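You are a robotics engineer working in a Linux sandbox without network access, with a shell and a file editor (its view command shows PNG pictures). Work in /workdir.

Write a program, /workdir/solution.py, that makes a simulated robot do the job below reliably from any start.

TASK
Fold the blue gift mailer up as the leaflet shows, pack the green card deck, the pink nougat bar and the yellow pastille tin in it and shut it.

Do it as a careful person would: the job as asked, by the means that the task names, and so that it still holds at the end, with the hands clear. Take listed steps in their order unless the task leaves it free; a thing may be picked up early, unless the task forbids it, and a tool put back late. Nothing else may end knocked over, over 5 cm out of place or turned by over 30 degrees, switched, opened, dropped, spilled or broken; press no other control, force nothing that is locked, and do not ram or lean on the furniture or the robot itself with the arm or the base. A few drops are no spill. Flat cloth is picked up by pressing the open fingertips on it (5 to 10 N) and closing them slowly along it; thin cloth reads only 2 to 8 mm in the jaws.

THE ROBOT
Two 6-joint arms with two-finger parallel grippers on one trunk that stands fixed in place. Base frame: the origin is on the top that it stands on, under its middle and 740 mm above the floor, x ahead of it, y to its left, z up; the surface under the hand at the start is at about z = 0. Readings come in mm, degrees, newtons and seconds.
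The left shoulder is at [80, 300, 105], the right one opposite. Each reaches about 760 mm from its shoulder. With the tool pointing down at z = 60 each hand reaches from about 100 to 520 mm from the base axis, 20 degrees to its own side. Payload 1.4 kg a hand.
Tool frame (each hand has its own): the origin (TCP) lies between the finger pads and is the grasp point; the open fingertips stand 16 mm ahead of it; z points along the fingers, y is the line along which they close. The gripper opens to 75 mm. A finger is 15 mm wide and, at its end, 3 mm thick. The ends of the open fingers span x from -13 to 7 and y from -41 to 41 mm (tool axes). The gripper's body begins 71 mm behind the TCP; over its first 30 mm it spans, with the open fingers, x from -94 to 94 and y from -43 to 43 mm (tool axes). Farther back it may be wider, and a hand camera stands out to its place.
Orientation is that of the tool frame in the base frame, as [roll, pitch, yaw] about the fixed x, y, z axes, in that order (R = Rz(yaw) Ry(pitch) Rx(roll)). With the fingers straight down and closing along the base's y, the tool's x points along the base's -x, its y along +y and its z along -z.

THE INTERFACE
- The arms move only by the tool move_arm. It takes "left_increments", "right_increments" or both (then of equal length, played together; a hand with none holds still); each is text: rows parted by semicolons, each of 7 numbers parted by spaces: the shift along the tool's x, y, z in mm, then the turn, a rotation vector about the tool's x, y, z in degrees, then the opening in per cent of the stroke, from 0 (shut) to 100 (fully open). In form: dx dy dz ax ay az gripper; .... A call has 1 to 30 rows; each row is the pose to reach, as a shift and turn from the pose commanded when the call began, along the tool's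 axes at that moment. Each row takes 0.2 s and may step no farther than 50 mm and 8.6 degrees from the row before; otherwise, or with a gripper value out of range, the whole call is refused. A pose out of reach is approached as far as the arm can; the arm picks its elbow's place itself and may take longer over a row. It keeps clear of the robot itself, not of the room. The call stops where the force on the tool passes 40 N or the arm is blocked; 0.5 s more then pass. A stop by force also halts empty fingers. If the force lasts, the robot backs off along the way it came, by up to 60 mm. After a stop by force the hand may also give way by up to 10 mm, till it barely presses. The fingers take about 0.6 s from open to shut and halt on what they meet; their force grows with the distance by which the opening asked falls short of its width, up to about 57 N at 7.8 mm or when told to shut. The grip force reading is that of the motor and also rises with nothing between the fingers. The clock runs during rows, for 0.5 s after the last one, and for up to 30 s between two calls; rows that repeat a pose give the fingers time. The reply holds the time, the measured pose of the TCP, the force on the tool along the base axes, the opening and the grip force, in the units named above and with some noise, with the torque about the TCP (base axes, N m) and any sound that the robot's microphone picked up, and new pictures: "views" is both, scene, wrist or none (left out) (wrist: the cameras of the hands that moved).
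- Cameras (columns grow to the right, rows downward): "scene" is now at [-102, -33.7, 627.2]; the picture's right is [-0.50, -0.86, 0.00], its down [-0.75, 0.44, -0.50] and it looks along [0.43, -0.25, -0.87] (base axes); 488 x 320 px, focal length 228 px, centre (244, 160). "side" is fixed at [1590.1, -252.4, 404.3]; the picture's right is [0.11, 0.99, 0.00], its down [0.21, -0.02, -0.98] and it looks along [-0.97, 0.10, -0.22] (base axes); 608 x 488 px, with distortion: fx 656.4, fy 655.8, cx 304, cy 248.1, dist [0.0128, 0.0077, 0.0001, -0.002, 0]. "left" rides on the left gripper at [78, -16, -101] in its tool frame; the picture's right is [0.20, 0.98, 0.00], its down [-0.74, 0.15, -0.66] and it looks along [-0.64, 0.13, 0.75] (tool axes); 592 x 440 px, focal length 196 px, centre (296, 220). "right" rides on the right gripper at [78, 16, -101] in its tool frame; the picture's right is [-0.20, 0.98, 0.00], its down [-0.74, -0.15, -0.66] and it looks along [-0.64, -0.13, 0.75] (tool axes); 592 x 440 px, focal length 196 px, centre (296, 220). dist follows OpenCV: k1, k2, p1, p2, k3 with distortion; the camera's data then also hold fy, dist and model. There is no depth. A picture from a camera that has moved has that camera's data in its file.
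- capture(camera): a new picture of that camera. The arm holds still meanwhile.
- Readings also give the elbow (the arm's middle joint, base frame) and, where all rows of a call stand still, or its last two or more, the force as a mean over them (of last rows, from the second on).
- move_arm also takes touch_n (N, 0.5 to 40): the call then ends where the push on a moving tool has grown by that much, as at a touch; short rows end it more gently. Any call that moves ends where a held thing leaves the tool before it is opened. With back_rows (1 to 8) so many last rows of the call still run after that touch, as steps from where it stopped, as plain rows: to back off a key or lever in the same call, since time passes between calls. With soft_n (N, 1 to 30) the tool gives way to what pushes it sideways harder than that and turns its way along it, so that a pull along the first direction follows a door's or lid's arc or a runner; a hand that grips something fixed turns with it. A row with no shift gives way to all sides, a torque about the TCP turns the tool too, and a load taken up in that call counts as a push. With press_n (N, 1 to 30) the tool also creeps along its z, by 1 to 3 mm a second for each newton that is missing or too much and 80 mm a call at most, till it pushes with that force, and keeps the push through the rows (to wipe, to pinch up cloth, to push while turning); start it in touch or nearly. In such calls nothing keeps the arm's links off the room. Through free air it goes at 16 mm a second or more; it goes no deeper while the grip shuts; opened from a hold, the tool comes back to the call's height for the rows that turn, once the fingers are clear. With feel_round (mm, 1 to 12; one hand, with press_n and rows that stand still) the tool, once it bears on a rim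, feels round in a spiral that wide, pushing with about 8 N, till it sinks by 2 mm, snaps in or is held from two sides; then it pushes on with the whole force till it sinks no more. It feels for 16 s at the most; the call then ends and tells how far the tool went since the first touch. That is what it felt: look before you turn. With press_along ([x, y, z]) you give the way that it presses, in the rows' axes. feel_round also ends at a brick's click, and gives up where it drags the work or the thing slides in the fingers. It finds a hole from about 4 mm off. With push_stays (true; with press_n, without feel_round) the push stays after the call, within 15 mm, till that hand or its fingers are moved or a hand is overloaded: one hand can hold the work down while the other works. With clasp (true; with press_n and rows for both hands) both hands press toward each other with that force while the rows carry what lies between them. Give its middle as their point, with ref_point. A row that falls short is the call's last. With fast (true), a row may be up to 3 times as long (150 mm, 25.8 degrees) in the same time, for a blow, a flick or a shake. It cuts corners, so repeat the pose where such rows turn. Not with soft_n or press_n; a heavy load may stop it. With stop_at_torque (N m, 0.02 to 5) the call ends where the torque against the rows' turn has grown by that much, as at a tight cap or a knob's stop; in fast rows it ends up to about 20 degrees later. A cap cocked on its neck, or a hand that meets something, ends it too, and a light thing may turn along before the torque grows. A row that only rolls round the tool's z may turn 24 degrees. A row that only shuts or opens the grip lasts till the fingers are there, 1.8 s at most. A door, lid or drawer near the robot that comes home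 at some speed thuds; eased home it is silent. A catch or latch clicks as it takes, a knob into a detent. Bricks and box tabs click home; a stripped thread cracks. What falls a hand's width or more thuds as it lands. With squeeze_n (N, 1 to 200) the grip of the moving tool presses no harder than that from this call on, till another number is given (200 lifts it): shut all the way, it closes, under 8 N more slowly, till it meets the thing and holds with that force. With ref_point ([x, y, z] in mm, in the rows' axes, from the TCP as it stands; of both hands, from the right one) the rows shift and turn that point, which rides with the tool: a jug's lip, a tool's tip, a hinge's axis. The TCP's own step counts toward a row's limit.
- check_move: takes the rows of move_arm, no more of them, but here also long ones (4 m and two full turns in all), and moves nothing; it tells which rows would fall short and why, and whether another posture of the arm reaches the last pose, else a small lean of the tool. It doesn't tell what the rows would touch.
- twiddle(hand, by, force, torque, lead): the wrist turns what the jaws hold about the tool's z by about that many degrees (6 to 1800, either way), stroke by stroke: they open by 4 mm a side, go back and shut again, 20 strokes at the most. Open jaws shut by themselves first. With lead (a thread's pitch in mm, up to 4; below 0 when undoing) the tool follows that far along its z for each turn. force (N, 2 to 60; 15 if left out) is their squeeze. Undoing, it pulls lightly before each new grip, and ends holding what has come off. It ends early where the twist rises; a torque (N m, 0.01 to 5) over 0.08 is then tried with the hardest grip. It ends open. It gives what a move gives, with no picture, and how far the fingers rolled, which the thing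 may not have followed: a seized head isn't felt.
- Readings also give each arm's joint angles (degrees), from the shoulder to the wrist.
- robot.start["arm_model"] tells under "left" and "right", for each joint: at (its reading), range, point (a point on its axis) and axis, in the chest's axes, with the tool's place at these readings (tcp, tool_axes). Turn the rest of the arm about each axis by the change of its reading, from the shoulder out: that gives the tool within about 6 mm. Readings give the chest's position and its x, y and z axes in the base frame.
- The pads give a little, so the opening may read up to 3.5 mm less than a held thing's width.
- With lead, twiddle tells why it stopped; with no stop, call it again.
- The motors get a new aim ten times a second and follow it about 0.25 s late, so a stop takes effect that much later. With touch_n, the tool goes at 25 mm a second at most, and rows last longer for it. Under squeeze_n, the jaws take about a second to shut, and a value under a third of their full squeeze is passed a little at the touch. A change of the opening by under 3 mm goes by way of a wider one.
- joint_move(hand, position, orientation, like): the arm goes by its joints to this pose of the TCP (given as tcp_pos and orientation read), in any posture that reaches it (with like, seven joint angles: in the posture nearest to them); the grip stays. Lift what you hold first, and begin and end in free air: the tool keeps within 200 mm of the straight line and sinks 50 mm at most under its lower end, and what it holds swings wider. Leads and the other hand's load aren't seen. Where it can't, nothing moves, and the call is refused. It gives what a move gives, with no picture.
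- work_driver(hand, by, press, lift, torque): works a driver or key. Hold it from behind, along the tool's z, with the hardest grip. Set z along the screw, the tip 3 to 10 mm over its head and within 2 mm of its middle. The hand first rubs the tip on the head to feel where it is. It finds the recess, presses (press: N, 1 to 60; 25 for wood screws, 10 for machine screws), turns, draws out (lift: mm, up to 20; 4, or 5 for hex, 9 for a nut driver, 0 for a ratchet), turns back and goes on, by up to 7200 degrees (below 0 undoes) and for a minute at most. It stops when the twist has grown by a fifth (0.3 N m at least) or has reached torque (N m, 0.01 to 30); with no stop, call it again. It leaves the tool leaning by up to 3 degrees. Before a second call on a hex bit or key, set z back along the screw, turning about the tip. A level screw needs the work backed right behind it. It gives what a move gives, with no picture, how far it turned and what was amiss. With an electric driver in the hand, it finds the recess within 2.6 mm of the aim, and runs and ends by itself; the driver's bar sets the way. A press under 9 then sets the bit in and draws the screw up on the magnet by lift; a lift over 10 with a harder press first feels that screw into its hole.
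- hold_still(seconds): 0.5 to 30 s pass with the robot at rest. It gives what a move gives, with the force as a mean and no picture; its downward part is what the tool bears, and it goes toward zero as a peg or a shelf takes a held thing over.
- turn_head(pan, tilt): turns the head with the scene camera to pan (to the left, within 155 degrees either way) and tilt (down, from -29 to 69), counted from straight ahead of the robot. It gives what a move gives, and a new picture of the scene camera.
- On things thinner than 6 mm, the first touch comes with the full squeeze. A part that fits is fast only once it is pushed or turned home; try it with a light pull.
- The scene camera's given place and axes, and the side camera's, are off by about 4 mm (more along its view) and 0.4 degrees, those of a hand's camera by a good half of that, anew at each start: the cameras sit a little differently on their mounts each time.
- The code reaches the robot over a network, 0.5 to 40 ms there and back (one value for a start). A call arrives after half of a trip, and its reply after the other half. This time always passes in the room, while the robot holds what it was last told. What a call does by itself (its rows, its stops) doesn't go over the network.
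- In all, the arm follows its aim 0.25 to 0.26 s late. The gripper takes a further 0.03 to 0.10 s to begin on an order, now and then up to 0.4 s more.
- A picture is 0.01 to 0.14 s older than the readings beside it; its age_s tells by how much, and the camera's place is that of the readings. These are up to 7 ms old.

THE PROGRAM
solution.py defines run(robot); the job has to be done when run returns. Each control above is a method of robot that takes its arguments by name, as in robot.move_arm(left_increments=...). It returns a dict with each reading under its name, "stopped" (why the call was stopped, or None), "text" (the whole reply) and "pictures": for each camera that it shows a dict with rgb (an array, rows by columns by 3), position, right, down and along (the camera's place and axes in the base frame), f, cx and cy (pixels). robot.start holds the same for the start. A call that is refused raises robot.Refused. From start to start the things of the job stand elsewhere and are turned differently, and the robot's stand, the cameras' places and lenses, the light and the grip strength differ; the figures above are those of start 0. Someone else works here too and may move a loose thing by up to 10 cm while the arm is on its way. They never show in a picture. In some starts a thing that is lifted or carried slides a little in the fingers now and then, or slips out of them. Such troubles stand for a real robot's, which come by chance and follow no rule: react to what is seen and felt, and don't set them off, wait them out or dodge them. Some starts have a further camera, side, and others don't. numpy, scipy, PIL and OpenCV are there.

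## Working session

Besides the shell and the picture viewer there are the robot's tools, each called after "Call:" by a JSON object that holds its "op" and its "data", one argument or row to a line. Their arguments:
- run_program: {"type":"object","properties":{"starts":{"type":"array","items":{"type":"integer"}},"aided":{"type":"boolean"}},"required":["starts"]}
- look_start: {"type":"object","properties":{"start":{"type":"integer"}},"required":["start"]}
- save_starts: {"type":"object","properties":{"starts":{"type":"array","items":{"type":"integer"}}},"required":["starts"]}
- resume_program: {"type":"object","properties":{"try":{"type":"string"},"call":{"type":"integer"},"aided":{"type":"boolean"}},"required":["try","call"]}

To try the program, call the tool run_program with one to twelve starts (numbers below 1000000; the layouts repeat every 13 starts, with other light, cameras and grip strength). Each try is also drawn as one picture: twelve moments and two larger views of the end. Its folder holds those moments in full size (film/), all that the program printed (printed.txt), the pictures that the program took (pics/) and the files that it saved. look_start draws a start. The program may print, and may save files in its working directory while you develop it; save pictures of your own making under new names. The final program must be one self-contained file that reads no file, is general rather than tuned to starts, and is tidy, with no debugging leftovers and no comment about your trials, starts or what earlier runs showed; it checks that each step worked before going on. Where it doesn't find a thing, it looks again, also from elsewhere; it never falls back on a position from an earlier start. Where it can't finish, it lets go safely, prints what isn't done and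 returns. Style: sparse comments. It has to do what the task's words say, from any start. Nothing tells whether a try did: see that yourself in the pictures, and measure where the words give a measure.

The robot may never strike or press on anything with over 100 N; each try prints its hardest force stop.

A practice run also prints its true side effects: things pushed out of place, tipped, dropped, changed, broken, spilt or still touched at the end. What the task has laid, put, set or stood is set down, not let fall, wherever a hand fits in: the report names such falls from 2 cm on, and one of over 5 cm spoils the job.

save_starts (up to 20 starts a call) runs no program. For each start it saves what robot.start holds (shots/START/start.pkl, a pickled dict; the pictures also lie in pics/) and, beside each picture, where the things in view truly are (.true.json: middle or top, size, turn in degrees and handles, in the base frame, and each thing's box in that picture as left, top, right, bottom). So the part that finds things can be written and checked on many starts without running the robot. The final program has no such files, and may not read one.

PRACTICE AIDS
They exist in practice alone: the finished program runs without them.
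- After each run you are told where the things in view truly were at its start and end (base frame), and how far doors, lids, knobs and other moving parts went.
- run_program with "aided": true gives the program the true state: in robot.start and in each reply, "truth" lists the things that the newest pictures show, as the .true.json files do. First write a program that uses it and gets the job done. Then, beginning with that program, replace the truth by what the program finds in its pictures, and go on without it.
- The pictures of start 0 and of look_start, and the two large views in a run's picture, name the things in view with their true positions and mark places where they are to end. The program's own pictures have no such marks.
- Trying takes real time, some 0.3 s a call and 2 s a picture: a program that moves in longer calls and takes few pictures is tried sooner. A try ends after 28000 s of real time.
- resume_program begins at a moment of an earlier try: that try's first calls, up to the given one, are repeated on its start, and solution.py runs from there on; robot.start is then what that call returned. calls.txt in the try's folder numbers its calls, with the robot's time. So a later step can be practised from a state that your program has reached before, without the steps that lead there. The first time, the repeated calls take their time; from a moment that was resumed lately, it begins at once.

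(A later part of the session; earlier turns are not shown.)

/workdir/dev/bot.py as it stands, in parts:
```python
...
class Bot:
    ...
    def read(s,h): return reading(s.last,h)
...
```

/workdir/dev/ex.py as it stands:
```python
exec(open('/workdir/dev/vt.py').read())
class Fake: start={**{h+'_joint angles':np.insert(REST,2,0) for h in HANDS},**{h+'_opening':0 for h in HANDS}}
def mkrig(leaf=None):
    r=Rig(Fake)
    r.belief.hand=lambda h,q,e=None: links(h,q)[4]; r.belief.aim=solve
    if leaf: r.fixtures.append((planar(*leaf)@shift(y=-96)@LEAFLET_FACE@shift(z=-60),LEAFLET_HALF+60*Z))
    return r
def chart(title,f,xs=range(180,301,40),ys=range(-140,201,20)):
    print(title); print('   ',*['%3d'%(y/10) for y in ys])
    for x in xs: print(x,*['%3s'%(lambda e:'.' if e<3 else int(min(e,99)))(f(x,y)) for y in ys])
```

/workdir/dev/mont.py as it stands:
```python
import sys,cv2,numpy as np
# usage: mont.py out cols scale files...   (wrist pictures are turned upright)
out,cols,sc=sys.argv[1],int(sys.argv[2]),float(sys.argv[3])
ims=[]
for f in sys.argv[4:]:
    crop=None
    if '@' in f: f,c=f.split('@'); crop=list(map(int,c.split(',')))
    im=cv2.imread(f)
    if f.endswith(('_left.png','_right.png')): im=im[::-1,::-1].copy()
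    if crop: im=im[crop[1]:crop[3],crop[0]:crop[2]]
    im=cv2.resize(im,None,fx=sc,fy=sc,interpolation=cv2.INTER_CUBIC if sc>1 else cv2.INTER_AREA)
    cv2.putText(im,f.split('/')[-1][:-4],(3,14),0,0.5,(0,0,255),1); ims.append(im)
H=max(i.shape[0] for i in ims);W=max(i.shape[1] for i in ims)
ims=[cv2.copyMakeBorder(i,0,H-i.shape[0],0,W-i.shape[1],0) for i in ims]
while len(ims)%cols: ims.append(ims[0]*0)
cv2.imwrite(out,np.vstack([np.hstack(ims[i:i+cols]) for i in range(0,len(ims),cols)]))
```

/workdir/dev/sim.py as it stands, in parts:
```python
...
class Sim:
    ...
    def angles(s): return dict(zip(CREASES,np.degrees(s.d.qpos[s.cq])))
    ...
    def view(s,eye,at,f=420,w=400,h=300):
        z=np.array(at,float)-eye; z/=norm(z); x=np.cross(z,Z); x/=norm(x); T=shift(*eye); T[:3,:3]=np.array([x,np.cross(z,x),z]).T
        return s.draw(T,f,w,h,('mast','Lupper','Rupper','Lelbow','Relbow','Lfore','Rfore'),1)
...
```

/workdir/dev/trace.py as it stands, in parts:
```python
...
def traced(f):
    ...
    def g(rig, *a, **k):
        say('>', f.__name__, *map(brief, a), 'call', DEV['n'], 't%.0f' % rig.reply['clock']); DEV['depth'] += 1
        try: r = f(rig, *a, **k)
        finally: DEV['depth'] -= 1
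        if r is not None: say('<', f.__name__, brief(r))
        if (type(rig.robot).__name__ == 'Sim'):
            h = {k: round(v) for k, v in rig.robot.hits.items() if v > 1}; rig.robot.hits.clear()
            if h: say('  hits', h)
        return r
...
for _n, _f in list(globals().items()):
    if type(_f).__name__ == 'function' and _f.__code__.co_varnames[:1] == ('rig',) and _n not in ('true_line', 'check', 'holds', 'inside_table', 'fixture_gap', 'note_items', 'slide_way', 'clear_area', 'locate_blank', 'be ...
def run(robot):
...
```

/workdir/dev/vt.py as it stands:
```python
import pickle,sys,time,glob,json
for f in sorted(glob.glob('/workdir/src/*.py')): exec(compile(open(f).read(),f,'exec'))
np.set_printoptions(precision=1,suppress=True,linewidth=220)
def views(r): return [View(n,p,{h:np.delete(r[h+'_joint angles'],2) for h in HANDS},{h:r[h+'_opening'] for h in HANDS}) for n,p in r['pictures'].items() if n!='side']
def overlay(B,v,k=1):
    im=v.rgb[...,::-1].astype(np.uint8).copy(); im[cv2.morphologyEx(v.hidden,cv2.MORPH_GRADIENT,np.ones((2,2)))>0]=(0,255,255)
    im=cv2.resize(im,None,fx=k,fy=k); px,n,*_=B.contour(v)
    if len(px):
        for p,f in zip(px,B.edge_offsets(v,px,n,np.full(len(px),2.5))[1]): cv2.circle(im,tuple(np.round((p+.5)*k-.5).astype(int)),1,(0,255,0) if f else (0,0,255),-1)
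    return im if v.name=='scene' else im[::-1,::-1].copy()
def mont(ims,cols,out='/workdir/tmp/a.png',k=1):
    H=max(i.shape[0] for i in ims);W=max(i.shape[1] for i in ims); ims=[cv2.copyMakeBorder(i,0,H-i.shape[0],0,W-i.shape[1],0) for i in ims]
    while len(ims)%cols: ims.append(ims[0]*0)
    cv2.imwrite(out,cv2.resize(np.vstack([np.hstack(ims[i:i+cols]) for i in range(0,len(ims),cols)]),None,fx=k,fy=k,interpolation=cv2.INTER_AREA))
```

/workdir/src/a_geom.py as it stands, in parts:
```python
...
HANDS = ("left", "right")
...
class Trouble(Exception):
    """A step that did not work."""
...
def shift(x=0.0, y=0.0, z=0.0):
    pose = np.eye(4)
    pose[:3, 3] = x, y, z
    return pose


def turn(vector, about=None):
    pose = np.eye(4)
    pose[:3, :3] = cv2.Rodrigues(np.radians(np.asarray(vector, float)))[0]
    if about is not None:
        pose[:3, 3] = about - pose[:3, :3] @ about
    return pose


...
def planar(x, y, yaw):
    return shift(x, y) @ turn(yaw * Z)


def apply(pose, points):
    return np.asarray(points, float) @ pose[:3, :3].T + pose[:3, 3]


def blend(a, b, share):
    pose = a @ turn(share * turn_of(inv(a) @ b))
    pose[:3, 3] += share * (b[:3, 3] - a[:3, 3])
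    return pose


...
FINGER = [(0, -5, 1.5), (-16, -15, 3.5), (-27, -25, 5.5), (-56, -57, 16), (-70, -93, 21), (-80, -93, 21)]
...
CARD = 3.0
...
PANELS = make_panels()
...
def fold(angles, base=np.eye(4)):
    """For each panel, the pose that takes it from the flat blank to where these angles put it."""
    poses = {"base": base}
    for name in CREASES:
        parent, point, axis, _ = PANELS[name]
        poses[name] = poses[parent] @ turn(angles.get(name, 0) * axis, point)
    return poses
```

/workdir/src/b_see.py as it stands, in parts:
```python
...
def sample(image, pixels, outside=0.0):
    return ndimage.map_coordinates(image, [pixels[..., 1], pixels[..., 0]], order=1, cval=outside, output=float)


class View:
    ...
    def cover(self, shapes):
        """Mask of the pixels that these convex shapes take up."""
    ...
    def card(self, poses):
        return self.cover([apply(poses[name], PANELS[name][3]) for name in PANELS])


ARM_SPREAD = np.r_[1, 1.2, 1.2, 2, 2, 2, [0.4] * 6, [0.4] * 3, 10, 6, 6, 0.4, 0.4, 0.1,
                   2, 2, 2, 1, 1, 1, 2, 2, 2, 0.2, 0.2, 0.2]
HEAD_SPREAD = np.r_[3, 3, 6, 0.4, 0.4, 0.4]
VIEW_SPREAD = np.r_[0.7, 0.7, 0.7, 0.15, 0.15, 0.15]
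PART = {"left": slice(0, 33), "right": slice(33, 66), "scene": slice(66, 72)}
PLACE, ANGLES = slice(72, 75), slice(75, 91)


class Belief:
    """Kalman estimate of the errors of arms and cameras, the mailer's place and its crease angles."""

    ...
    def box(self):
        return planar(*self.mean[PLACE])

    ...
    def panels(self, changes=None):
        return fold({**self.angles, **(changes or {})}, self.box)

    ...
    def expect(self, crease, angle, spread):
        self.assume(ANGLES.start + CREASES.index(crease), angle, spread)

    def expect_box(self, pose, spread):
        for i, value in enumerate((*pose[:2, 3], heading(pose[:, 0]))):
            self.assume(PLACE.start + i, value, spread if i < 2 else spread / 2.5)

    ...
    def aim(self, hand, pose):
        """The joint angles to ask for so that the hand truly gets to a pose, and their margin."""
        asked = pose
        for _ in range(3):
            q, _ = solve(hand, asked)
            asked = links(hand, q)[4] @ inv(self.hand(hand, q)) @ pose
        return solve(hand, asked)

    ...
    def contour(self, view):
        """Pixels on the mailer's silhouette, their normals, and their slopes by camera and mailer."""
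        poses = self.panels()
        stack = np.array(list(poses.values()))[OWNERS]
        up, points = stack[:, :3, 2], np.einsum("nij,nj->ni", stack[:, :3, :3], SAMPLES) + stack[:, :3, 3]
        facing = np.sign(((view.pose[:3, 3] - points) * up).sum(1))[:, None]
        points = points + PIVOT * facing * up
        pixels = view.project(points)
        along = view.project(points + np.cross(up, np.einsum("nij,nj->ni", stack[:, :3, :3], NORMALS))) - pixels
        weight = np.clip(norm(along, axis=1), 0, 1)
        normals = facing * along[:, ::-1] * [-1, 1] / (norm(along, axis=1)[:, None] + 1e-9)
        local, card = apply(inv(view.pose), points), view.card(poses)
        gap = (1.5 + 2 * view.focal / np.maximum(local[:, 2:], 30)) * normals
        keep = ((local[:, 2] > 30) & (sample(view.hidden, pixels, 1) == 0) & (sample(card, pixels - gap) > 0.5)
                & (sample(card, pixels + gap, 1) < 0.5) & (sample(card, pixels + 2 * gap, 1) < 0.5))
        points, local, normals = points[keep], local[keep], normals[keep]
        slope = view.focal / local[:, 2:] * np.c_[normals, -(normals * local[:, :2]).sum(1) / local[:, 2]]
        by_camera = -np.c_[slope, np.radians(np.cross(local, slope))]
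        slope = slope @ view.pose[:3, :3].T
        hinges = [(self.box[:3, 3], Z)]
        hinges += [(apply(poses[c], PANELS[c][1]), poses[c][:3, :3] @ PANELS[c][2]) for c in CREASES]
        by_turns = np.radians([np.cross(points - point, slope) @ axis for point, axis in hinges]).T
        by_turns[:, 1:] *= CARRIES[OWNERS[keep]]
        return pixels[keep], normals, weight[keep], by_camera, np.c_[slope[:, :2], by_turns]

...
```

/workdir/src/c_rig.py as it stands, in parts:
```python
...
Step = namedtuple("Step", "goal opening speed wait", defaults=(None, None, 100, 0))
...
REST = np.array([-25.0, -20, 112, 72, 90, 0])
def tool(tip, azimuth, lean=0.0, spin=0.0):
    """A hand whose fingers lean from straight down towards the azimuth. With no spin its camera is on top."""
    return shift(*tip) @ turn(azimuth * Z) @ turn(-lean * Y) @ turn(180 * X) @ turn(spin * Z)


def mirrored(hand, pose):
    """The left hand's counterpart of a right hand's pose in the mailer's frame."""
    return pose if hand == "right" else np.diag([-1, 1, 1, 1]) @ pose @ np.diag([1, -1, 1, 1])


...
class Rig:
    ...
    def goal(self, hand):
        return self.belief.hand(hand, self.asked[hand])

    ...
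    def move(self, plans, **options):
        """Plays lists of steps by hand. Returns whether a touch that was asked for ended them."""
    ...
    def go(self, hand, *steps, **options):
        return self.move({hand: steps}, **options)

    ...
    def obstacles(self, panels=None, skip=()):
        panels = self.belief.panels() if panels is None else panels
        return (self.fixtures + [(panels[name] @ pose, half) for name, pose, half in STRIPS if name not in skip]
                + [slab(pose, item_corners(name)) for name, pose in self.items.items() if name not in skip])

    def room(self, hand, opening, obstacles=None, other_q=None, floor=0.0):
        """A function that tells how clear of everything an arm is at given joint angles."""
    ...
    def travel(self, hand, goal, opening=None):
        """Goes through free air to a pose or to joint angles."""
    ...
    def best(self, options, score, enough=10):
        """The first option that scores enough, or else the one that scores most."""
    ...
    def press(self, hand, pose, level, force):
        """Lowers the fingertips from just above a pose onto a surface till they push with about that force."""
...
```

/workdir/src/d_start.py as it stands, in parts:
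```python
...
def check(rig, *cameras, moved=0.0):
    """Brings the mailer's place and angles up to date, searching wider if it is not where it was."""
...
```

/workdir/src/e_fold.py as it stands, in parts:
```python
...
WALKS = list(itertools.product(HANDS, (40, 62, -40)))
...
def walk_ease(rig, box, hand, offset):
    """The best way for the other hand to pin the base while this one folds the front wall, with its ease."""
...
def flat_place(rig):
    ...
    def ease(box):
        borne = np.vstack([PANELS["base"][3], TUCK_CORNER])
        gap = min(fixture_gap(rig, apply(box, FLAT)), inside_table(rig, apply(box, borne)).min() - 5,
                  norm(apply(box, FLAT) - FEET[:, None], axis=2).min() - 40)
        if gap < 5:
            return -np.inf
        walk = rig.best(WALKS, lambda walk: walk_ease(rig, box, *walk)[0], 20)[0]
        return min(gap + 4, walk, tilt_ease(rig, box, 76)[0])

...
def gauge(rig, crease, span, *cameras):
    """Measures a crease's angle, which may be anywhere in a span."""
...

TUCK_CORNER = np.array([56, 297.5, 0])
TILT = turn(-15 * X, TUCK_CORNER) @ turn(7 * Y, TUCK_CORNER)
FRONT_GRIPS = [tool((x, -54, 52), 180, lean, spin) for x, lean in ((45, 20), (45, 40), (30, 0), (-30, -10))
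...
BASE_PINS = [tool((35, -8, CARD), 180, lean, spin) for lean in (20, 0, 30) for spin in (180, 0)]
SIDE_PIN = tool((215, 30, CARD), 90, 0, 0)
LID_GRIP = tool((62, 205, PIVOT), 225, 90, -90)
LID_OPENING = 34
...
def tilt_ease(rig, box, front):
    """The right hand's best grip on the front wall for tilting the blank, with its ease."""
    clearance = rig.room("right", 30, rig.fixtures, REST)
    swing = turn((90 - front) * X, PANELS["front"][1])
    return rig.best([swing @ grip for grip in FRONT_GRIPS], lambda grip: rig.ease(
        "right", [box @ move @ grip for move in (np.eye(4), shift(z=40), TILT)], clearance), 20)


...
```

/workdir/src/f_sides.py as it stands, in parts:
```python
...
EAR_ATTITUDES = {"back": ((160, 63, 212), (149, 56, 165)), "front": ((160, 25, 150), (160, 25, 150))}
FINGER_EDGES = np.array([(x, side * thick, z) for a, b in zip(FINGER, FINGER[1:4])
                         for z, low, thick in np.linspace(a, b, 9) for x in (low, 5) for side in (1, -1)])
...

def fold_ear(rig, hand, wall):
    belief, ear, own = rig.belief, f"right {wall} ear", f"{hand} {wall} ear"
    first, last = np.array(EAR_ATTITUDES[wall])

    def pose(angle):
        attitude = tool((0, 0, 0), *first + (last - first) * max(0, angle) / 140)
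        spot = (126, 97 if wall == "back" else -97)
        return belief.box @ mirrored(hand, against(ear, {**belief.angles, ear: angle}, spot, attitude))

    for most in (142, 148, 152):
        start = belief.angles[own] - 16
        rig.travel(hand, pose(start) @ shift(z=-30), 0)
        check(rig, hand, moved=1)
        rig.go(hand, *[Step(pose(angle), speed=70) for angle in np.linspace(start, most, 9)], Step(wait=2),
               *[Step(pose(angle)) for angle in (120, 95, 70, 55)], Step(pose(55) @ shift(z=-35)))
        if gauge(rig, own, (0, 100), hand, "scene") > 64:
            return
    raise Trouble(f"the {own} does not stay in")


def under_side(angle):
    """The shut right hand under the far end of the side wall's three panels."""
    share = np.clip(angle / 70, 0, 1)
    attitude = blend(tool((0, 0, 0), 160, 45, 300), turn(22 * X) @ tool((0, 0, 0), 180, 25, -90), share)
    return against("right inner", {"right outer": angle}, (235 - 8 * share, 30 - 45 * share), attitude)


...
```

```bash
cd /workdir && python - <<'EOF'
s=open('/workdir/src/e_fold.py').read()
s=s.replace('''TUCK_CORNER = np.array([56, 297.5, 0])
TILT = turn(-15 * X, TUCK_CORNER) @ turn(7 * Y, TUCK_CORNER)''','''WING_TIP = np.array([146, 202, 0])
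TILT = turn(-10 * X, WING_TIP) @ turn(11 * Y, WING_TIP)''').replace('TUCK_CORNER','WING_TIP').replace("90, 0, 0)\nLID","90, 0, 180)\nLID")
open('/workdir/src/e_fold.py','w').write(s)
EOF
cat > so <<'EOF'
#!/bin/bash
# so seed|rundir stage : compact log
f=tmp/s$1/out.txt; [ -f $f ] || f=$(ls runs/$1*/out.txt | tail -1)
grep -A900 "== ${2:-0} " $f | grep -v '^ *[<>] gauge' | tail -n ${3:-60} | sed 's/  */ /g;s/\[ /[/g' | cut -c1-${4:-200}
EOF
chmod +x so; ./rs 3 2 & ./rs 11 1; wait; ./so 3 2;  grep '< flat' tmp/s11/out.txt; ./so 11 1 4
```

```text
failed
failed
== 2 fold the back wall up
> get_under_lid call 71 t134
 fit 75 lr 1.00 box [226.4 116.4 -103.7] t0 l[-0.5 1. 0.3] r[-1.7 -1.9 -0.4] F 73/72
 hits {'Rfin-front': 12, 'Lfin-lid': 33, 'Lfin-left wing': 12, 'Lfin-tuck': 38}
> raise_lid call 78 t148
 fit 88 slr 0.99 box [221.5 -14.7 -121.2] t0 l[-0.3 -2. 1.4] r[-3.9 -2.7 -0.2] F 73/72 B 87/85 L 5/8
 hits {'Lfin-tuck': 18, 'Rfin-base': 25, 'Lfin-lid': 16}
 hits {'Lfin-lid': 8, 'Lfin-tuck': 17, 'Rfin-base': 31, 'Rcyl-tuck': 6, 'Rj5-tuck': 2, 'Lfin-left wing': 1}
fit 94 slr 0.99 box [201.1 -21.5 -87.9] t0 l[1. -0.3 1.7] r[-0. 1.4 -0.6] F 73/71 B 44/43 L 23/24
fit 105 slr 0.96 box [198.5 -22.1 -87.6] t0 l[0.6 -3.1 1.3] r[-0.8 2.2 -0.1] F 73/72 B 63/59 L 36/41
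== done 2 call 105 t193 cpu10
== 3 fold the right ears in
> fold_ears right call 105 t193
 > fold_ear right back call 106 t194
 fit 108 r 0.28 box [221.8 29.3 -84. ] t0 l[33.5 -34.3 0.9] r[32.1 -35.5 0.8] F 73/72 B 63/50 L 36/37
 fit 109 s 0.81 box [193.8 -6.8 -84.6] t0 l[0.9 -3.2 0.9] r[0.3 -1.4 -0.4] F 73/72 B 63/50 L 36/37
 fit 109 r 0.41 box [192.9 -7.5 -84.9] t0 l[-0.4 -2.6 0.9] r[-1.5 0.5 0.8] F 73/72 B 63/50 L 37/37
 fit 113 rs 0.10 box [192.1 -6.9 -84.8] t0 l[-62.4 -46.3 0.9] r[-72. -84.6 1. ] F 73/71 B 63/50 L 37/36 rbe 100/0
 hits {'Lfin-left wing': 3, 'Rhous-lid': 4, 'Lfin-tuck': 6, 'Lfin-lid': 7, 'Rfin-right inner': 27, 'Rheel-right wing': 4, 'Rcam-right inner': 13, 'Rfin-right back ear': 7}
 > fold_ear right front call 113 t206
 fit 115 r 0.01 box [191.4 -6.9 -85. ] t0 l[-62.7 -46.1 0.9] r[-92.3 -84.9 -0.5] F 73/71 B 63/49 L 37/35 rbe 100/0
 fit 116 s 0.58 box [129.4 71.5 -93.6] t0 l[-3.1 3.2 0.9] r[-4.9 3. -0.5] F 73/71 B 63/49 L 37/35 rbe 100/0
 fit 116 r 0.50 box [131.5 73.5 -93.4] t0 l[-0.4 0.9 0.9] r[-2.2 -0.3 -0.4] F 73/71 B 63/49 L 37/35 rbe 100/0
 !! 117 {'right hand out of reach, approached as far as the arm can': 'row 1 q [79.3 -43.4 143.9 52.3 90.4 -25.1] gap -9'}
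FAILED ['run:65', '<lambda>:8', 'fold_ears:107', 'fold_ear:34', 'go:155', 'move:151'] Trouble('a move ended early: out of reach')
end t209.5 {} box [131.5 73.5 -93.4] t0 l[-0.4 0.9 0.9] r[-2.7 -0.4 0.1] F 73/71 B 63/49 L 37/35 rbe 100/0
items ([443.0, 368.5, 8.1], 59.7, 0) ([229.0, -412.0, 8.0], 85.0, 0) ([37.3, -471.1, 8.0], -0.4, 0)
< flat_place [260. 200.   0. -90.]
> get_under_lid call 71 t141
FAILED ['run:65', 'raise_back:199', 'get_under_lid:139', 'travel:223'] Trouble('the left hand cannot reach its place')
end t140.5 {} box [264.4 208. -90.5] t0 F 72/72
items ([435.0, 529.0, 8.0], 139.0, 0) ([20.0, -131.5, 8.1], -30.4, 0) ([240.9, -311.5, 8.0], -0.0, 0)
```

```bash
cd /workdir && cat > tmp/q.py <<'EOF'
exec(open('/workdir/dev/ex.py').read())
r=mkrig()
def ul(back,b,g,d=0,o=0,dep=20): return fold({'back':back})['lid']@mirrored('left',tool((80,240,0),180+b,90-g,-90+d)@shift(0,o/2,dep))
cl=r.room('left',0,r.fixtures,REST,floor=-12)
for box in((264,208,-90),(226,116,-104),(200,170,-90),(260,-80,-110),(280,-60,-75)):
  for a in(0,30,60,85,105):
    o=[]
    for g in(35,50):
      o+=['|']+['%3d'%max(-9,r.ease('left',[shift(z=16*(a==0))@planar(*box)@ul(a,b,g)],cl)) for b in range(-30,76,15)]
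    print(box,'%3d'%a,*o)
EOF
python tmp/q.py
```

```text
(264, 208, -90)   0 |  14  14  -9  -9  -9  -9  -9  -9 |  11  11   9  -9  -9  -9  -9  -9
(264, 208, -90)  30 |  51  47  55   8  -9  -9  -9  -9 |  83  81  83  50  23   3  -9  -9
(264, 208, -90)  60 |  21  23  33  54  39  28  21  17 |  56  59  64  78  85  70  62  57
(264, 208, -90)  85 |  -9  -9   2  28  57  66  64  63 |  -9  19  35  51  75  83  87  88
(264, 208, -90) 105 |  -9  -9  -9  -9  14  59  59  59 |  -9  -9  -9   0  16  29  27  32
(226, 116, -104)   0 |  14  14  12  -9  -9  -9  -9  -9 |  11  11  11  -9  -9  -9  -9  -9
(226, 116, -104)  30 |  63  54  58  30  -9  -9  -9  -9 |  92  88  89  64  34  10  -7  -9
(226, 116, -104)  60 |  30  39  43  59  59  41  28  20 |  50  70  79  90  98  80  67  59
(226, 116, -104)  85 |  -9  -9  23  42  71  84  75  68 |  -9  15  35  54  69  79  87  92
(226, 116, -104) 105 |  -9  -9  -9  13  47  54  58  71 |  -9  -9  -9  10  15  24  35  42
(200, 170, -90)   0 |  14  14  14  -9  -9  -9  -9  -9 |  11  11  11  11  -9  -9  -9  -9
(200, 170, -90)  30 |  55  50  56  41  12  -8  -9  -9 |  81  85  87  72  48  30  17   9
(200, 170, -90)  60 |  23  26  36  56  52  39  31  24 |  30  52  71  84  88  74  64  57
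(200, 170, -90)  85 |  -9  -9   1  29  61  61  58  53 |  -9   0  31  44  46  56  71  77
(200, 170, -90) 105 |  -9  -9  -9  -9  -9  17  29  43 |  -9  -9  -9  -9  -9  -5   1  12
(260, -80, -110)   0 |  14  -9  -9  -9  -9  -9  -9  -9 |   2  -9  -9  -9  -9  -9  -9  -9
(260, -80, -110)  30 |  86  76  21  -9  -9  -9  -9  -9 |  92  62  20  -9  -9  -9  -9  -9
(260, -80, -110)  60 |  53  91  84  88  44   6  -9  -9 |  93 109 120 110  75  44  19   0
(260, -80, -110)  85 |  -9  34  81 102 119 121  94  71 |  12  56  74  90 107 124 131 112
(260, -80, -110) 105 |  -9  -9  36  50  66  83 101 118 |  -9  -9  28  38  51  65  79  92
(280, -60, -75)   0 |  14  14  14  14  -1  -9  -9  -9 |  11  11  11  11   0  -9  -9  -9
(280, -60, -75)  30 |  76  91  92  90  72  21  -9  -9 |  92  91  90  88  75  36   3  -9
(280, -60, -75)  60 |  42  58  80 106 127  88  52  15 |  55  70  89 111 128  98  69  41
(280, -60, -75)  85 |  -9  27  46  70  96 121  86  52 |   1  36  52  73  95 105  99  68
(280, -60, -75) 105 |  -9  -9  20  41  66  87  81  63 |  -9  -9  10  43  57  50  46  45
```

```bash
cd /workdir && cat > tmp/q.py <<'EOF'
exec(open('/workdir/dev/ex.py').read())
r=mkrig()
def ul(back,y,b,g,d=0): return fold({'back':back})['lid']@mirrored('left',tool((68,y,-2),180+b,90-g,-90+d))
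for box in((220,-10,-86),(220,30,-80)):
  for a,y in((80,238),(100,238),(100,150),(115,238),(115,150),(138,200),(138,120)):
    o=[]; P=fold({'back':a,'front':75},planar(*box)); cl=r.room('left',0,r.obstacles(P,['lid','tuck','back','left wing','left back ear']),REST)
    for g in((30,10) if y>230 else())+(-15,-35):
      o+=['|%d:'%g]+['%3d'%max(-9,r.ease('left',[planar(*box)@ul(a,y,b,g)],cl)) for b in range(0,76,15)]
    print(box[1],'%3d'%a,y,*o)
EOF
python tmp/q.py
```

```text
-10  80 238 |30:  36  65  93  98  69  41 |10:  43  64  85  68  37   8 |-15:  -9  19  21   2  -9  -9 |-35:  -9  -9  -9  -9  -9  -9
-10 100 238 |30:   8  33  59  71  89  57 |10:  17  49  77  93  68  39 |-15:   8  38  70  52  30   5 |-35:  -9  -9   0  -1  -9  -9
-10 100 150 |-15:  -9  25  62  89  67  44 |-35:  -9   0  33  33  23   7
-10 115 238 |30:  -9   8  34  49  64  53 |10:  -2  26  49  52  77  49 |-15:  28  63  85  79  56  30 |-35:  -9  45  48  40  25   6
-10 115 150 |-15:  -5  24  58  77  83  68 |-35:  -9  31  73  68  56  38
-10 138 200 |-15:  -9  -3  30  32  32  33 |-35:  33  33  34  34  34  34
-10 138 120 |-15:  -9   0  17  16  20  21 |-35:  -7  30  45  45  46  46
30  80 238 |30:  30  58  76  91  65  40 |10:  34  57  82  63  37  11 |-15:  -9   8  11   0  -9  -9 |-35:  -9  -9  -9  -9  -9  -9
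30 100 238 |30:  -4  31  28  39  66  46 |10:  13  45  49  65  62  35 |-15:   1  34  62  46  28   7 |-35:  -9  -9  -5  -3  -9  -9
30 100 150 |-15:  -9  25  62  83  66  46 |-35:  -9  -9  28  32  25  13
30 115 238 |30:  -9   7  19  21  43  30 |10:  -9  13  11  23  56  37 |-15:  19  60  56  64  51  27 |-35:  -9  30  40  36  24   8
30 115 150 |-15:  -5  24  41  67  64  66 |-35:  -9  19  67  65  55  41
30 138 200 |-15:  -9  -9  11   3  20  33 |-35:  17  27  34  34  34  34
30 138 120 |-15:  -3  -2  -9  16  20  21 |-35:  -9  26  30  45  46  46
```

```bash
cd /workdir && python - <<'EOF'
s=open('src/e_fold.py').read()
s=s.replace("tilt_ease(rig, box, 76)[0]",'grip_ease(rig, "right", [box, box @ TILT], 76)[0]')
s=s[:s.index('WING_TIP = np')]+'''WING_TIP = np.array([146, 202, 0])
TILT = turn(-10 * X, WING_TIP) @ turn(11 * Y, WING_TIP)
FRONT_GRIPS = [tool((x, -54, 50), 180, lean, spin) for x, lean in ((55, 30), (55, 10), (45, -15), (-30, -10))
               for spin in (180, 0)]
BASE_PINS = [tool((45, -12, CARD), azimuth, lean, spin) for lean in (25, 10) for azimuth in (180, 150)
             for spin in (180, 0)]
SIDE_PIN = tool((215, 30, CARD), 90, 0, 180)
BEND_PLACE = planar(218, 10, -88)
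BACK_PLATE = ("back", "lid", "tuck", "right wing")
FINGER_EDGES = np.array([(x, side * thick, z) for a, b in zip(FINGER, FINGER[1:4])
                         for z, low, thick in np.linspace(a, b, 12) for x in (low, 5) for side in (1, -1)])


def on_wall(hand, box, front, grip):
    return box @ turn((90 - front) * X, PANELS["front"][1]) @ mirrored(hand, grip)


def grip_ease(rig, hand, boxes, front):
    """A hand's best grip on the front wall for taking the mailer through these poses, with its ease."""
    clearance = rig.room(hand, 30, rig.fixtures, REST)
    boxes = [*boxes, shift(z=40) @ boxes[0]]
    return rig.best(FRONT_GRIPS, lambda grip: rig.ease(hand, [on_wall(hand, box, front, grip) for box in boxes],
                                                       clearance), 20)


def take_front(rig, hand, boxes):
    """Grips the front wall. Returns a function that gives the step to a pose of the mailer and an angle of the wall."""
    belief = rig.belief
    _, grip = grip_ease(rig, hand, [belief.box, *boxes], belief.angles["front"])

    def hold(box, front=belief.angles["front"]):
        return Step(on_wall(hand, box, front, grip), speed=80)

    for _ in range(4):
        box = belief.box
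        rig.travel(hand, hold(shift(z=40) @ box).goal, 34)
        check(rig, hand, moved=2)
        if norm((belief.box - box)[:3, 3]) < 12:
            break
    rig.go(hand, hold(shift(z=38) @ belief.box), hold(belief.box), Step(opening=0, wait=0.6), squeeze_n=40)
    return hold


def let_go(rig, hand):
    rig.go(hand, Step(opening=34, wait=0.4), Step(shift(z=45) @ rig.goal(hand)))


def against(flaps, angles, spot, attitude):
    """The shut right hand against the outer face of flaps that lie in one plane, its tip at a spot of the blank."""
    panel = fold(angles)[flaps[0]]
    pose = shift(*apply(panel, (*spot, 0))) @ attitude
    points = apply(inv(panel) @ pose, FINGER_EDGES)
    over = np.any([(abs(points - middle[:3, 3]) < half + 2)[:, :2].all(1)
                   for name, middle, half in STRIPS if name in flaps], 0)
    return shift(*-points[over, 2].max() * panel[:3, 2]) @ pose


def under_lid(back, along=240):
    """The left hand bearing the lid, and with it the back wall, at this angle."""
    slant, skew, inset = (np.interp(back, (0, 30, 60, 85, 95, 108, 139), values) for values in (
        (-25, -15, 15, 45, 50, 45, 45), (35, 35, 35, 35, 30, -20, -35), (63, 58, 56, 62, 65, 68, 68)))
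    attitude = turn(back * X) @ tool((0, 0, 0), 180 + slant, 90 - skew, -90)
    return mirrored("left", against(BACK_PLATE, {"back": back}, (inset, along + max(0, 10 - back / 3)), attitude))


def get_under_lid(rig):
    """Tilts the blank by its front wall so that the left fingertips fit under the lid."""
    hold = take_front(rig, "right", [rig.belief.box @ TILT])
    box = rig.belief.box
    rig.travel("left", box @ shift(-40, 0, 30) @ under_lid(0), 0)
    rig.go("right", hold(box @ TILT))
    rig.go("left", Step(box @ shift(-35, 0, 20) @ under_lid(0)), Step(box @ shift(z=20) @ under_lid(0), speed=60))
    rig.go("right", hold(box))
    let_go(rig, "right")


def pin_down(rig, pin):
    rig.travel("right", shift(z=25) @ rig.belief.box @ pin, 0)
    rig.go("right", Step(shift(z=6) @ rig.belief.box @ pin))
    rig.press("right", rig.belief.box @ pin, CARD, 22)


def raise_back(rig):
    """Raises the back wall, takes the mailer to where there is room and bends the wall well past upright."""
    belief = rig.belief
    get_under_lid(rig)
    box = belief.box
    room = rig.room("right", 0, rig.obstacles(belief.panels({"back": 95}), ["base"]),
                    belief.aim("left", box @ under_lid(95))[0], floor=-20)
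    pin_down(rig, rig.best(BASE_PINS, lambda pin: rig.ease("right", [box @ pin], room), 15)[1])
    rig.go("left", *[Step(box @ under_lid(back)) for back in (15, 30, 45, 60, 72, 85, 95, 85, 72, 62)])
    if gauge(rig, "back", (0, 90), "scene", "left") < 50:
        raise Trouble("the lid slipped off the finger")
    rig.go("right", Step(shift(z=30) @ rig.pose("right")))
    hold = take_front(rig, "right", [BEND_PLACE])
    places = [blend(belief.box, BEND_PLACE, share) for share in np.linspace(0, 1, 4)]
    rig.move({"left": [Step(place @ under_lid(62)) for place in places], "right": [hold(place) for place in places]})
    let_go(rig, "right")
    belief.expect_box(BEND_PLACE, 4)
    pin_down(rig, SIDE_PIN)
    if gauge(rig, "back", (0, 90), "scene", *HANDS) < 50:
        raise Trouble("the lid slipped off the finger")
    course = [(back, 240) for back in (72, 85, 95, 102, 108)] + [(back, 142) for back in (108, 120, 130, 140)]
    rig.go("left", *[Step(belief.box @ under_lid(*pace), speed=80) for pace in course], Step(wait=4),
           *[Step(belief.box @ under_lid(*pace)) for pace in course[-2:-5:-1]],
           Step(belief.box @ shift(-100, 25, 20) @ under_lid(108, 142), speed=60))
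    rig.go("right", Step(shift(z=30) @ rig.pose("right")))
    belief.expect("lid", 0, 5)
    if gauge(rig, "back", (0, 100), "scene", *HANDS) < 60:
        raise Trouble("the back wall does not stay up")
'''
open('src/e_fold.py','w').write(s)
s=open('src/f_sides.py').read()
s=s[:s.index('FINGER_EDGES')]+'\n\n'+s[s.index('def fold_ear('):]
s=s.replace('against(ear,','against([ear],').replace('against("right inner",','against(["right inner"],')
open('src/f_sides.py','w').write(s)
s=open('dev/trace.py').read()
s=s.replace("if r is not None: say","if r is not None and not callable(r): say").replace("'by_lid', 'held_at'","'let_go', 'pin_down'")
open('dev/trace.py','w').write(s)
EOF
./rs 3 2 2 & ./rs 11 2 2; wait; ./so 3 2; ./so 11 2
```

```text
failed
failed
== 2 fold the back wall up
> get_under_lid call 71 t134
 > take_front right ([232. 112. 63. -106.]) call 71 t134
 fit 73 r 0.99 box [229.1 116.6 -104. ] t0 r[0.1 -4. -0.3] F 73/72
 hits {'Rfin-front': 7}
 hits {'Rfin-front': 10, 'Lfin-table': 60, 'Lcam-left back ear': 10, 'Lhous-left wing': 6, 'Lfin-tuck': 4}
 fit 87 sl 0.91 box [232.2 108. -105.5] t0 l[10.7 8.6 3.5] r[-0.9 2.7 -0.5] F 73/72 B 57/45 L 0/17 lbe -0/27
 hits {'Lfin-table': 10, 'Lfin-tuck': 11, 'Rfin-base': 43, 'Lfin-lid': 4}
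> take_front right ([218. 10. 0. -88.]) call 88 t165
 fit 90 r 0.78 box [235.6 108.2 -107.3] t0 l[7.6 2.7 3.2] r[1.5 -0.4 0.4] F 73/72 B 56/44 L 0/17 lbe -0/27
 hits {'Lfin-tuck': 3, 'Rfin-base': 30, 'Lfin-lid': 3, 'Rfin-front': 10}
 fit 101 slr 0.88 box [221.6 4.1 -92.8] t0 l[2. 2.4 3.5] r[-0.4 2.4 -0.3] F 73/73 B 34/26 L 0/11 lbe -0/26
 hits {'Lfin-lid': 3, 'Rfin-front': 17, 'Lfin-tuck': 5, 'Rfin-right inner': 25}
FAILED ['run:65', 'raise_back:211'] Trouble('the lid slipped off the finger')
end t180.1 {} box [221.6 4.1 -92.8] t0 l[2. 2.4 3.5] r[-0.4 2.4 -0.3] F 73/73 B 34/26 L 0/11 lbe -0/26
items ([443.0, 368.5, 8.1], 59.7, 0) ([229.0, -412.0, 8.0], 85.0, 0) ([37.3, -471.1, 8.0], -0.4, 0)
== 2 fold the back wall up
> get_under_lid call 71 t141
 > take_front right ([272. 205. 63. -92.]) call 71 t141
 fit 73 r 0.99 box [270.1 209.7 -90.6] t0 r[0.4 -5.9 -0.1] F 72/72
 hits {'Rfin-front': 8}
 !! 77 {'stopped': 'stopped in row 4 (left hand): force'}
FAILED ['run:65', 'raise_back:195', 'get_under_lid:181', 'go:155', 'move:151'] Trouble('a move ended early: stopped in row 4 (left hand): force')
end t152.6 {'Rfin-front': 8, 'Lfin-table': 59, 'Lcam-left back ear': 7} box [270.1 209.7 -90.6] t14 r[5.1 3.5 0.7] F 72/73
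items ([435.0, 529.0, 8.0], 139.0, 0) ([20.0, -131.5, 8.1], -30.4, 0) ([240.9, -311.5, 8.0], -0.0, 0)
```

```bash
cd /workdir && sed -i 's/^BACK_PLATE = .*$//; s/against(BACK_PLATE,/against(("lid", "tuck"),/' src/e_fold.py && python - <<'EOF'
s=open('/workdir/src/e_fold.py').read().replace("-88)\n\nFINGER","-88)\nFINGER"); open('/workdir/src/e_fold.py','w').write(s)
EOF
./rs 3 2 2 & ./rs 11 2 2; wait; ./so 3 2; ./so 11 2;  rm -f tmp/a.png; python dev/mont.py tmp/a.png 2 1.0 tmp/s11/ov_073_r.jpg $(ls -t tmp/s3/ov_*_s.jpg | head -1)
```

```text
failed
failed
== 2 fold the back wall up
> get_under_lid call 71 t134
 > take_front right ([232. 112. 63. -106.]) call 71 t134
 fit 73 r 0.99 box [229.1 116.6 -104. ] t0 r[0.1 -4. -0.3] F 73/72
 hits {'Rfin-front': 7}
 hits {'Rfin-front': 10, 'Lfin-table': 60, 'Lcam-left back ear': 10, 'Lhous-left wing': 6, 'Lfin-tuck': 4}
 fit 87 sl 0.90 box [232. 108.1 -105.4] t0 l[11.1 9. 3.4] r[-1. 2.9 -0.5] F 73/72 B 57/44 L 0/18 lbe -0/27
 hits {'Lfin-table': 10, 'Lfin-tuck': 9, 'Rfin-base': 39, 'Lfin-lid': 4}
> take_front right ([218. 10. 0. -88.]) call 88 t165
 fit 90 r 0.78 box [235.4 108.5 -107.2] t0 l[7.5 3.1 3.3] r[1.1 -0.1 0.5] F 73/71 B 56/43 L 0/18 lbe -0/27
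 hits {'Lfin-tuck': 4, 'Rfin-base': 29, 'Lfin-lid': 3, 'Rfin-front': 9}
 fit 101 slr 0.87 box [221.5 4.7 -92.9] t0 l[2.2 2.8 2.9] r[-0.4 2.3 -0.3] F 73/73 B 34/26 L 0/12 lbe -0/26
 hits {'Lfin-lid': 4, 'Rfin-front': 19, 'Lfin-tuck': 6, 'Rfin-right inner': 26}
FAILED ['run:65', 'raise_back:210'] Trouble('the lid slipped off the finger')
end t180.1 {} box [221.5 4.7 -92.9] t0 l[2.2 2.8 2.9] r[-0.4 2.3 -0.3] F 73/73 B 34/26 L 0/12 lbe -0/26
items ([443.0, 368.5, 8.1], 59.7, 0) ([229.0, -412.0, 8.0], 85.0, 0) ([37.3, -471.1, 8.0], -0.4, 0)
== 2 fold the back wall up
> get_under_lid call 71 t141
 > take_front right ([272. 205. 63. -92.]) call 71 t141
 fit 73 r 0.99 box [270.1 209.7 -90.6] t0 r[0.4 -5.9 -0.1] F 72/72
 hits {'Rfin-front': 8}
 !! 77 {'stopped': 'stopped in row 4 (left hand): force'}
FAILED ['run:65', 'raise_back:194', 'get_under_lid:180', 'go:155', 'move:151'] Trouble('a move ended early: stopped in row 4 (left hand): force')
end t152.6 {'Rfin-front': 8, 'Lfin-table': 59, 'Lcam-left back ear': 7} box [270.1 209.7 -90.6] t14 r[5.1 3.5 0.7] F 72/73
items ([435.0, 529.0, 8.0], 139.0, 0) ([20.0, -131.5, 8.1], -30.4, 0) ([240.9, -311.5, 8.0], -0.0, 0)
```

View /workdir/tmp/a.png

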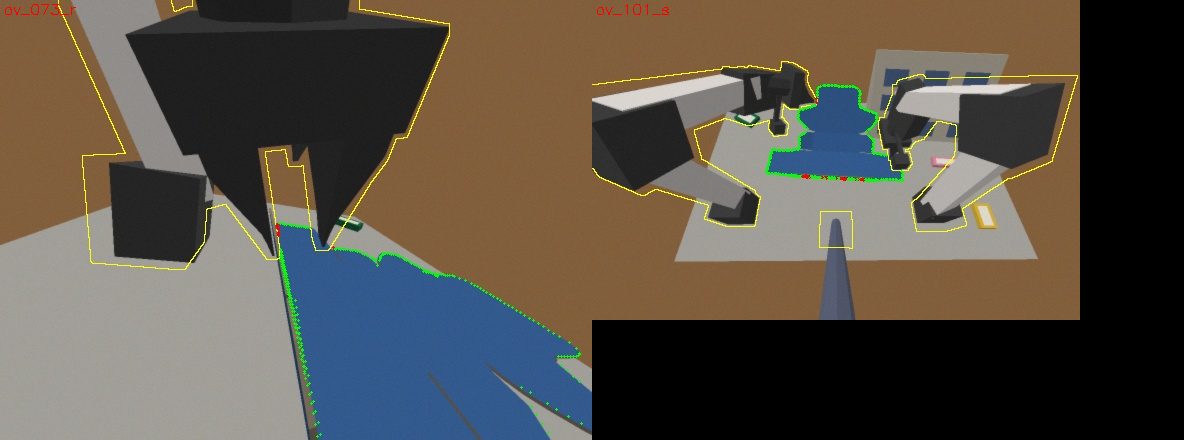

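```bash
cd /workdir && python - <<'EOF'
s=open('/workdir/src/b_see.py').read()
s=s.replace('''        keep = ((local[:, 2] > 30) & (sample(view.hidden, pixels, 1) == 0) & (sample(card, pixels - gap) > 0.5)''','''        blind = view.hidden | view.edge_on(poses)
        keep = ((local[:, 2] > 30) & (sample(blind, pixels, 1) == 0) & (sample(card, pixels - gap) > 0.5)''')
s=s.replace('''for name in PANELS])


ARM_SPREAD''','''for name in PANELS])

    def edge_on(self, poses):
        """Mask round the panels that show their cut edge rather than a face."""
        shapes = []
        for name, (_, _, _, outline) in PANELS.items():
            sight = apply(inv(poses[name]), self.pose[:3, 3]) - outline.mean(0)
            if abs(sight[2]) < 0.14 * norm(sight) and "top" not in name:
                shapes.append(apply(poses[name], np.vstack([outline - 4 * Z, outline + 4 * Z])))
        return self.cover(shapes)


ARM_SPREAD''')
open('/workdir/src/b_see.py','w').write(s)
EOF
cat > tmp/q.py <<'EOF'
exec(open('/workdir/dev/ex.py').read())
r=mkrig(); T=turn(-8*X,WING_TIP)@turn(8.5*Y,WING_TIP); print(apply(T,[(-80,255,0),(243,48,0),(56,297,0)]))
for box in((264,208,-90),(226,116,-104),(260,-80,-110),(280,-60,-75)):
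  cl=r.room('left',0,r.obstacles(fold({'front':75},planar(*box)@T),['lid','tuck']),REST,floor=-12)
  o=[]
  for spin in(-110,-90,-70):
      o+=['|']+['%3d'%max(-9,r.ease('left',[planar(*box)@mirrored('left',tool((x,248,4),180+b,45,spin)) for x in(66,106)],cl)) for b in range(-40,11,10)]
  print(box,*o)
EOF
python tmp/q.py
```

```text
[[-77.5 259.1  25.7]
 [241.9  47.5   7.2]
 [ 57.  297.9  -0. ]]
(264, 208, -90) |  -7  -4   3   8  -9  -9 |  -9  -9  -1   9  -9  -9 |  -9  -9  -9   2  -9  -9
(226, 116, -104) |  -7  -4   3   8   0  -9 |  -9  -9  -1   9  -4  -9 |  -9  -9  -9   2  -3  -9
(260, -80, -110) |  -7  -4  -9  -9  -9  -9 |  -9  -9  -9  -9  -9  -9 |  -9  -9  -8  -9  -9  -9
(280, -60, -75) |  -7  -4   3   8  12  14 |  -9  -9  -1   9  14  14 |  -9  -9  -9   2  13  14
```

```bash
cd /workdir && python - <<'EOF'
s=open('/workdir/src/e_fold.py').read()
s=s.replace("turn(-10 * X, WING_TIP) @ turn(11 * Y, WING_TIP)","turn(-8 * X, WING_TIP) @ turn(9 * Y, WING_TIP)\nLID_ENTRY = mirrored(\"left\", tool((65, 250, 4), 168, 45, -95))")
s=s.replace("(-25, -15, 15, 45, 50, 45, 45), (35, 35,","(-12, -10, 15, 45, 50, 45, 45), (42, 35,")
s=s.replace("box @ shift(-40, 0, 30) @ under_lid(0), 0","box @ shift(-35, 0, 20) @ LID_ENTRY, 0").replace("Step(box @ shift(-35, 0, 20) @ under_lid(0)), Step(box @ shift(z=20) @ under_lid(0), speed=60)","Step(box @ shift(-25) @ LID_ENTRY), Step(box @ LID_ENTRY, speed=60)")
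s=s.replace('''        walk = rig.best(WALKS, lambda walk: walk_ease(rig, box, *walk)[0], 20)[0]
''','''        walk = rig.best(WALKS, lambda walk: walk_ease(rig, box, *walk)[0], 20)[0]
''').replace('''        if gap < 5:
''','''        if gap < 5 or rig.ease("left", [box @ shift(-35, 0, 20) @ LID_ENTRY]) < 12:
''')
open('/workdir/src/e_fold.py','w').write(s)
EOF
./rs 3 1 2 & ./rs 11 1 2; wait; grep -h '< flat' tmp/s{3,11}/out.txt; ./so 3 2; ./so 11 2
```

```text
failed
failed
< flat_place [220. 100.   0. -90.]
< flat_place [240. 200.   0. -90.]
== 2 fold the back wall up
> get_under_lid call 84 t148
 > take_front right ([229. 103. 51. -94.]) call 84 t148
 fit 86 r 1.00 box [223.7 105.4 -92.5] t0 r[-1.5 -0.2 0.4] F 73/72
 hits {'Rfin-front': 9}
 hits {'Rfin-front': 9, 'Lfin-tuck': 4}
 fit 100 sl 0.93 box [227.1 96.8 -96.6] t0 l[4.2 5.2 0. ] r[-1.6 3.3 -0.7] F 73/72 B 53/52
 hits {'Lfin-tuck': 6, 'Rfin-base': 34, 'Lfin-lid': 4}
> take_front right ([218. 10. 0. -88.]) call 101 t179
 fit 103 r 0.08 box [227. 97.1 -96.4] t18 l[19. -24.2 -0.3] r[-6. -38.3 0.6] F 73/80 B 53/28
 fit 104 s 0.41 box [204.1 94.3 -102.2] t18 l[-5.1 -11.4 -0.3] r[-6.9 -11.3 0.7] F 73/80 B 53/28
FAILED ['run:65', 'raise_back:204', 'take_front:146', 'check:55'] Trouble('the mailer is not as it should be')
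end t181.8 {'Rfin-base': 27, 'Lfin-lid': 2, 'Rfin-front': 3} box [204.1 94.3 -102.2] t18 l[-5.1 -11.4 -0.3] r[-6.9 -11.3 0.7] F 73/80 B 53/28
items ([442.8, 387.7, 8.1], 89.7, 0) ([229.0, -412.0, 8.0], 85.0, 0) ([37.4, -471.1, 8.1], -0.4, 0)
== 2 fold the back wall up
> get_under_lid call 71 t142
 > take_front right ([252. 207. 51. -92.]) call 71 t142
 fit 73 r 1.00 box [246.5 208.4 -90.7] t0 r[-1.7 -0.2 -0.1] F 72/72
 hits {'Rfin-front': 10}
 hits {'Rfin-front': 8, 'Lfin-tuck': 4}
 fit 87 sl 0.94 box [250.6 200.5 -94.6] t0 r[-0.1 2.5 -0.9] F 72/72 B 54/53
 hits {'Lfin-tuck': 7, 'Rfin-base': 34, 'Lfin-lid': 5}
> take_front right ([218. 10. 0. -88.]) call 88 t172
 fit 90 r 0.98 box [253.5 196.8 -95. ] t1 r[-1.9 -3.7 -0. ] F 72/72 B 54/51
 hits {'Lfin-lid': 4, 'Rfin-base': 27, 'Lfin-tuck': 4, 'Rfin-front': 6}
 fit 101 slr 0.77 box [220.8 5.5 -93. ] t0 l[4. 1.3 2.1] r[0.4 2.2 -0.1] F 72/72 B 50/43
 hits {'Lfin-tuck': 10, 'Rfin-front': 15, 'Lfin-lid': 2, 'Rfin-right inner': 30}
FAILED ['run:65', 'raise_back:211'] Trouble('the lid slipped off the finger')
end t188.5 {} box [220.8 5.5 -93. ] t0 l[4. 1.3 2.1] r[0.4 2.2 -0.1] F 72/72 B 50/43
items ([435.0, 529.0, 8.0], 139.0, 0) ([20.0, -131.5, 8.1], -30.4, 0) ([240.9, -311.5, 8.0], -0.0, 0)
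```

```bash
cd /workdir && rm -f tmp/a.png; ./film 3 158 181 12 "(-120,640,330)" "(-30,130,70)" 560
```

```text
(no output)
```

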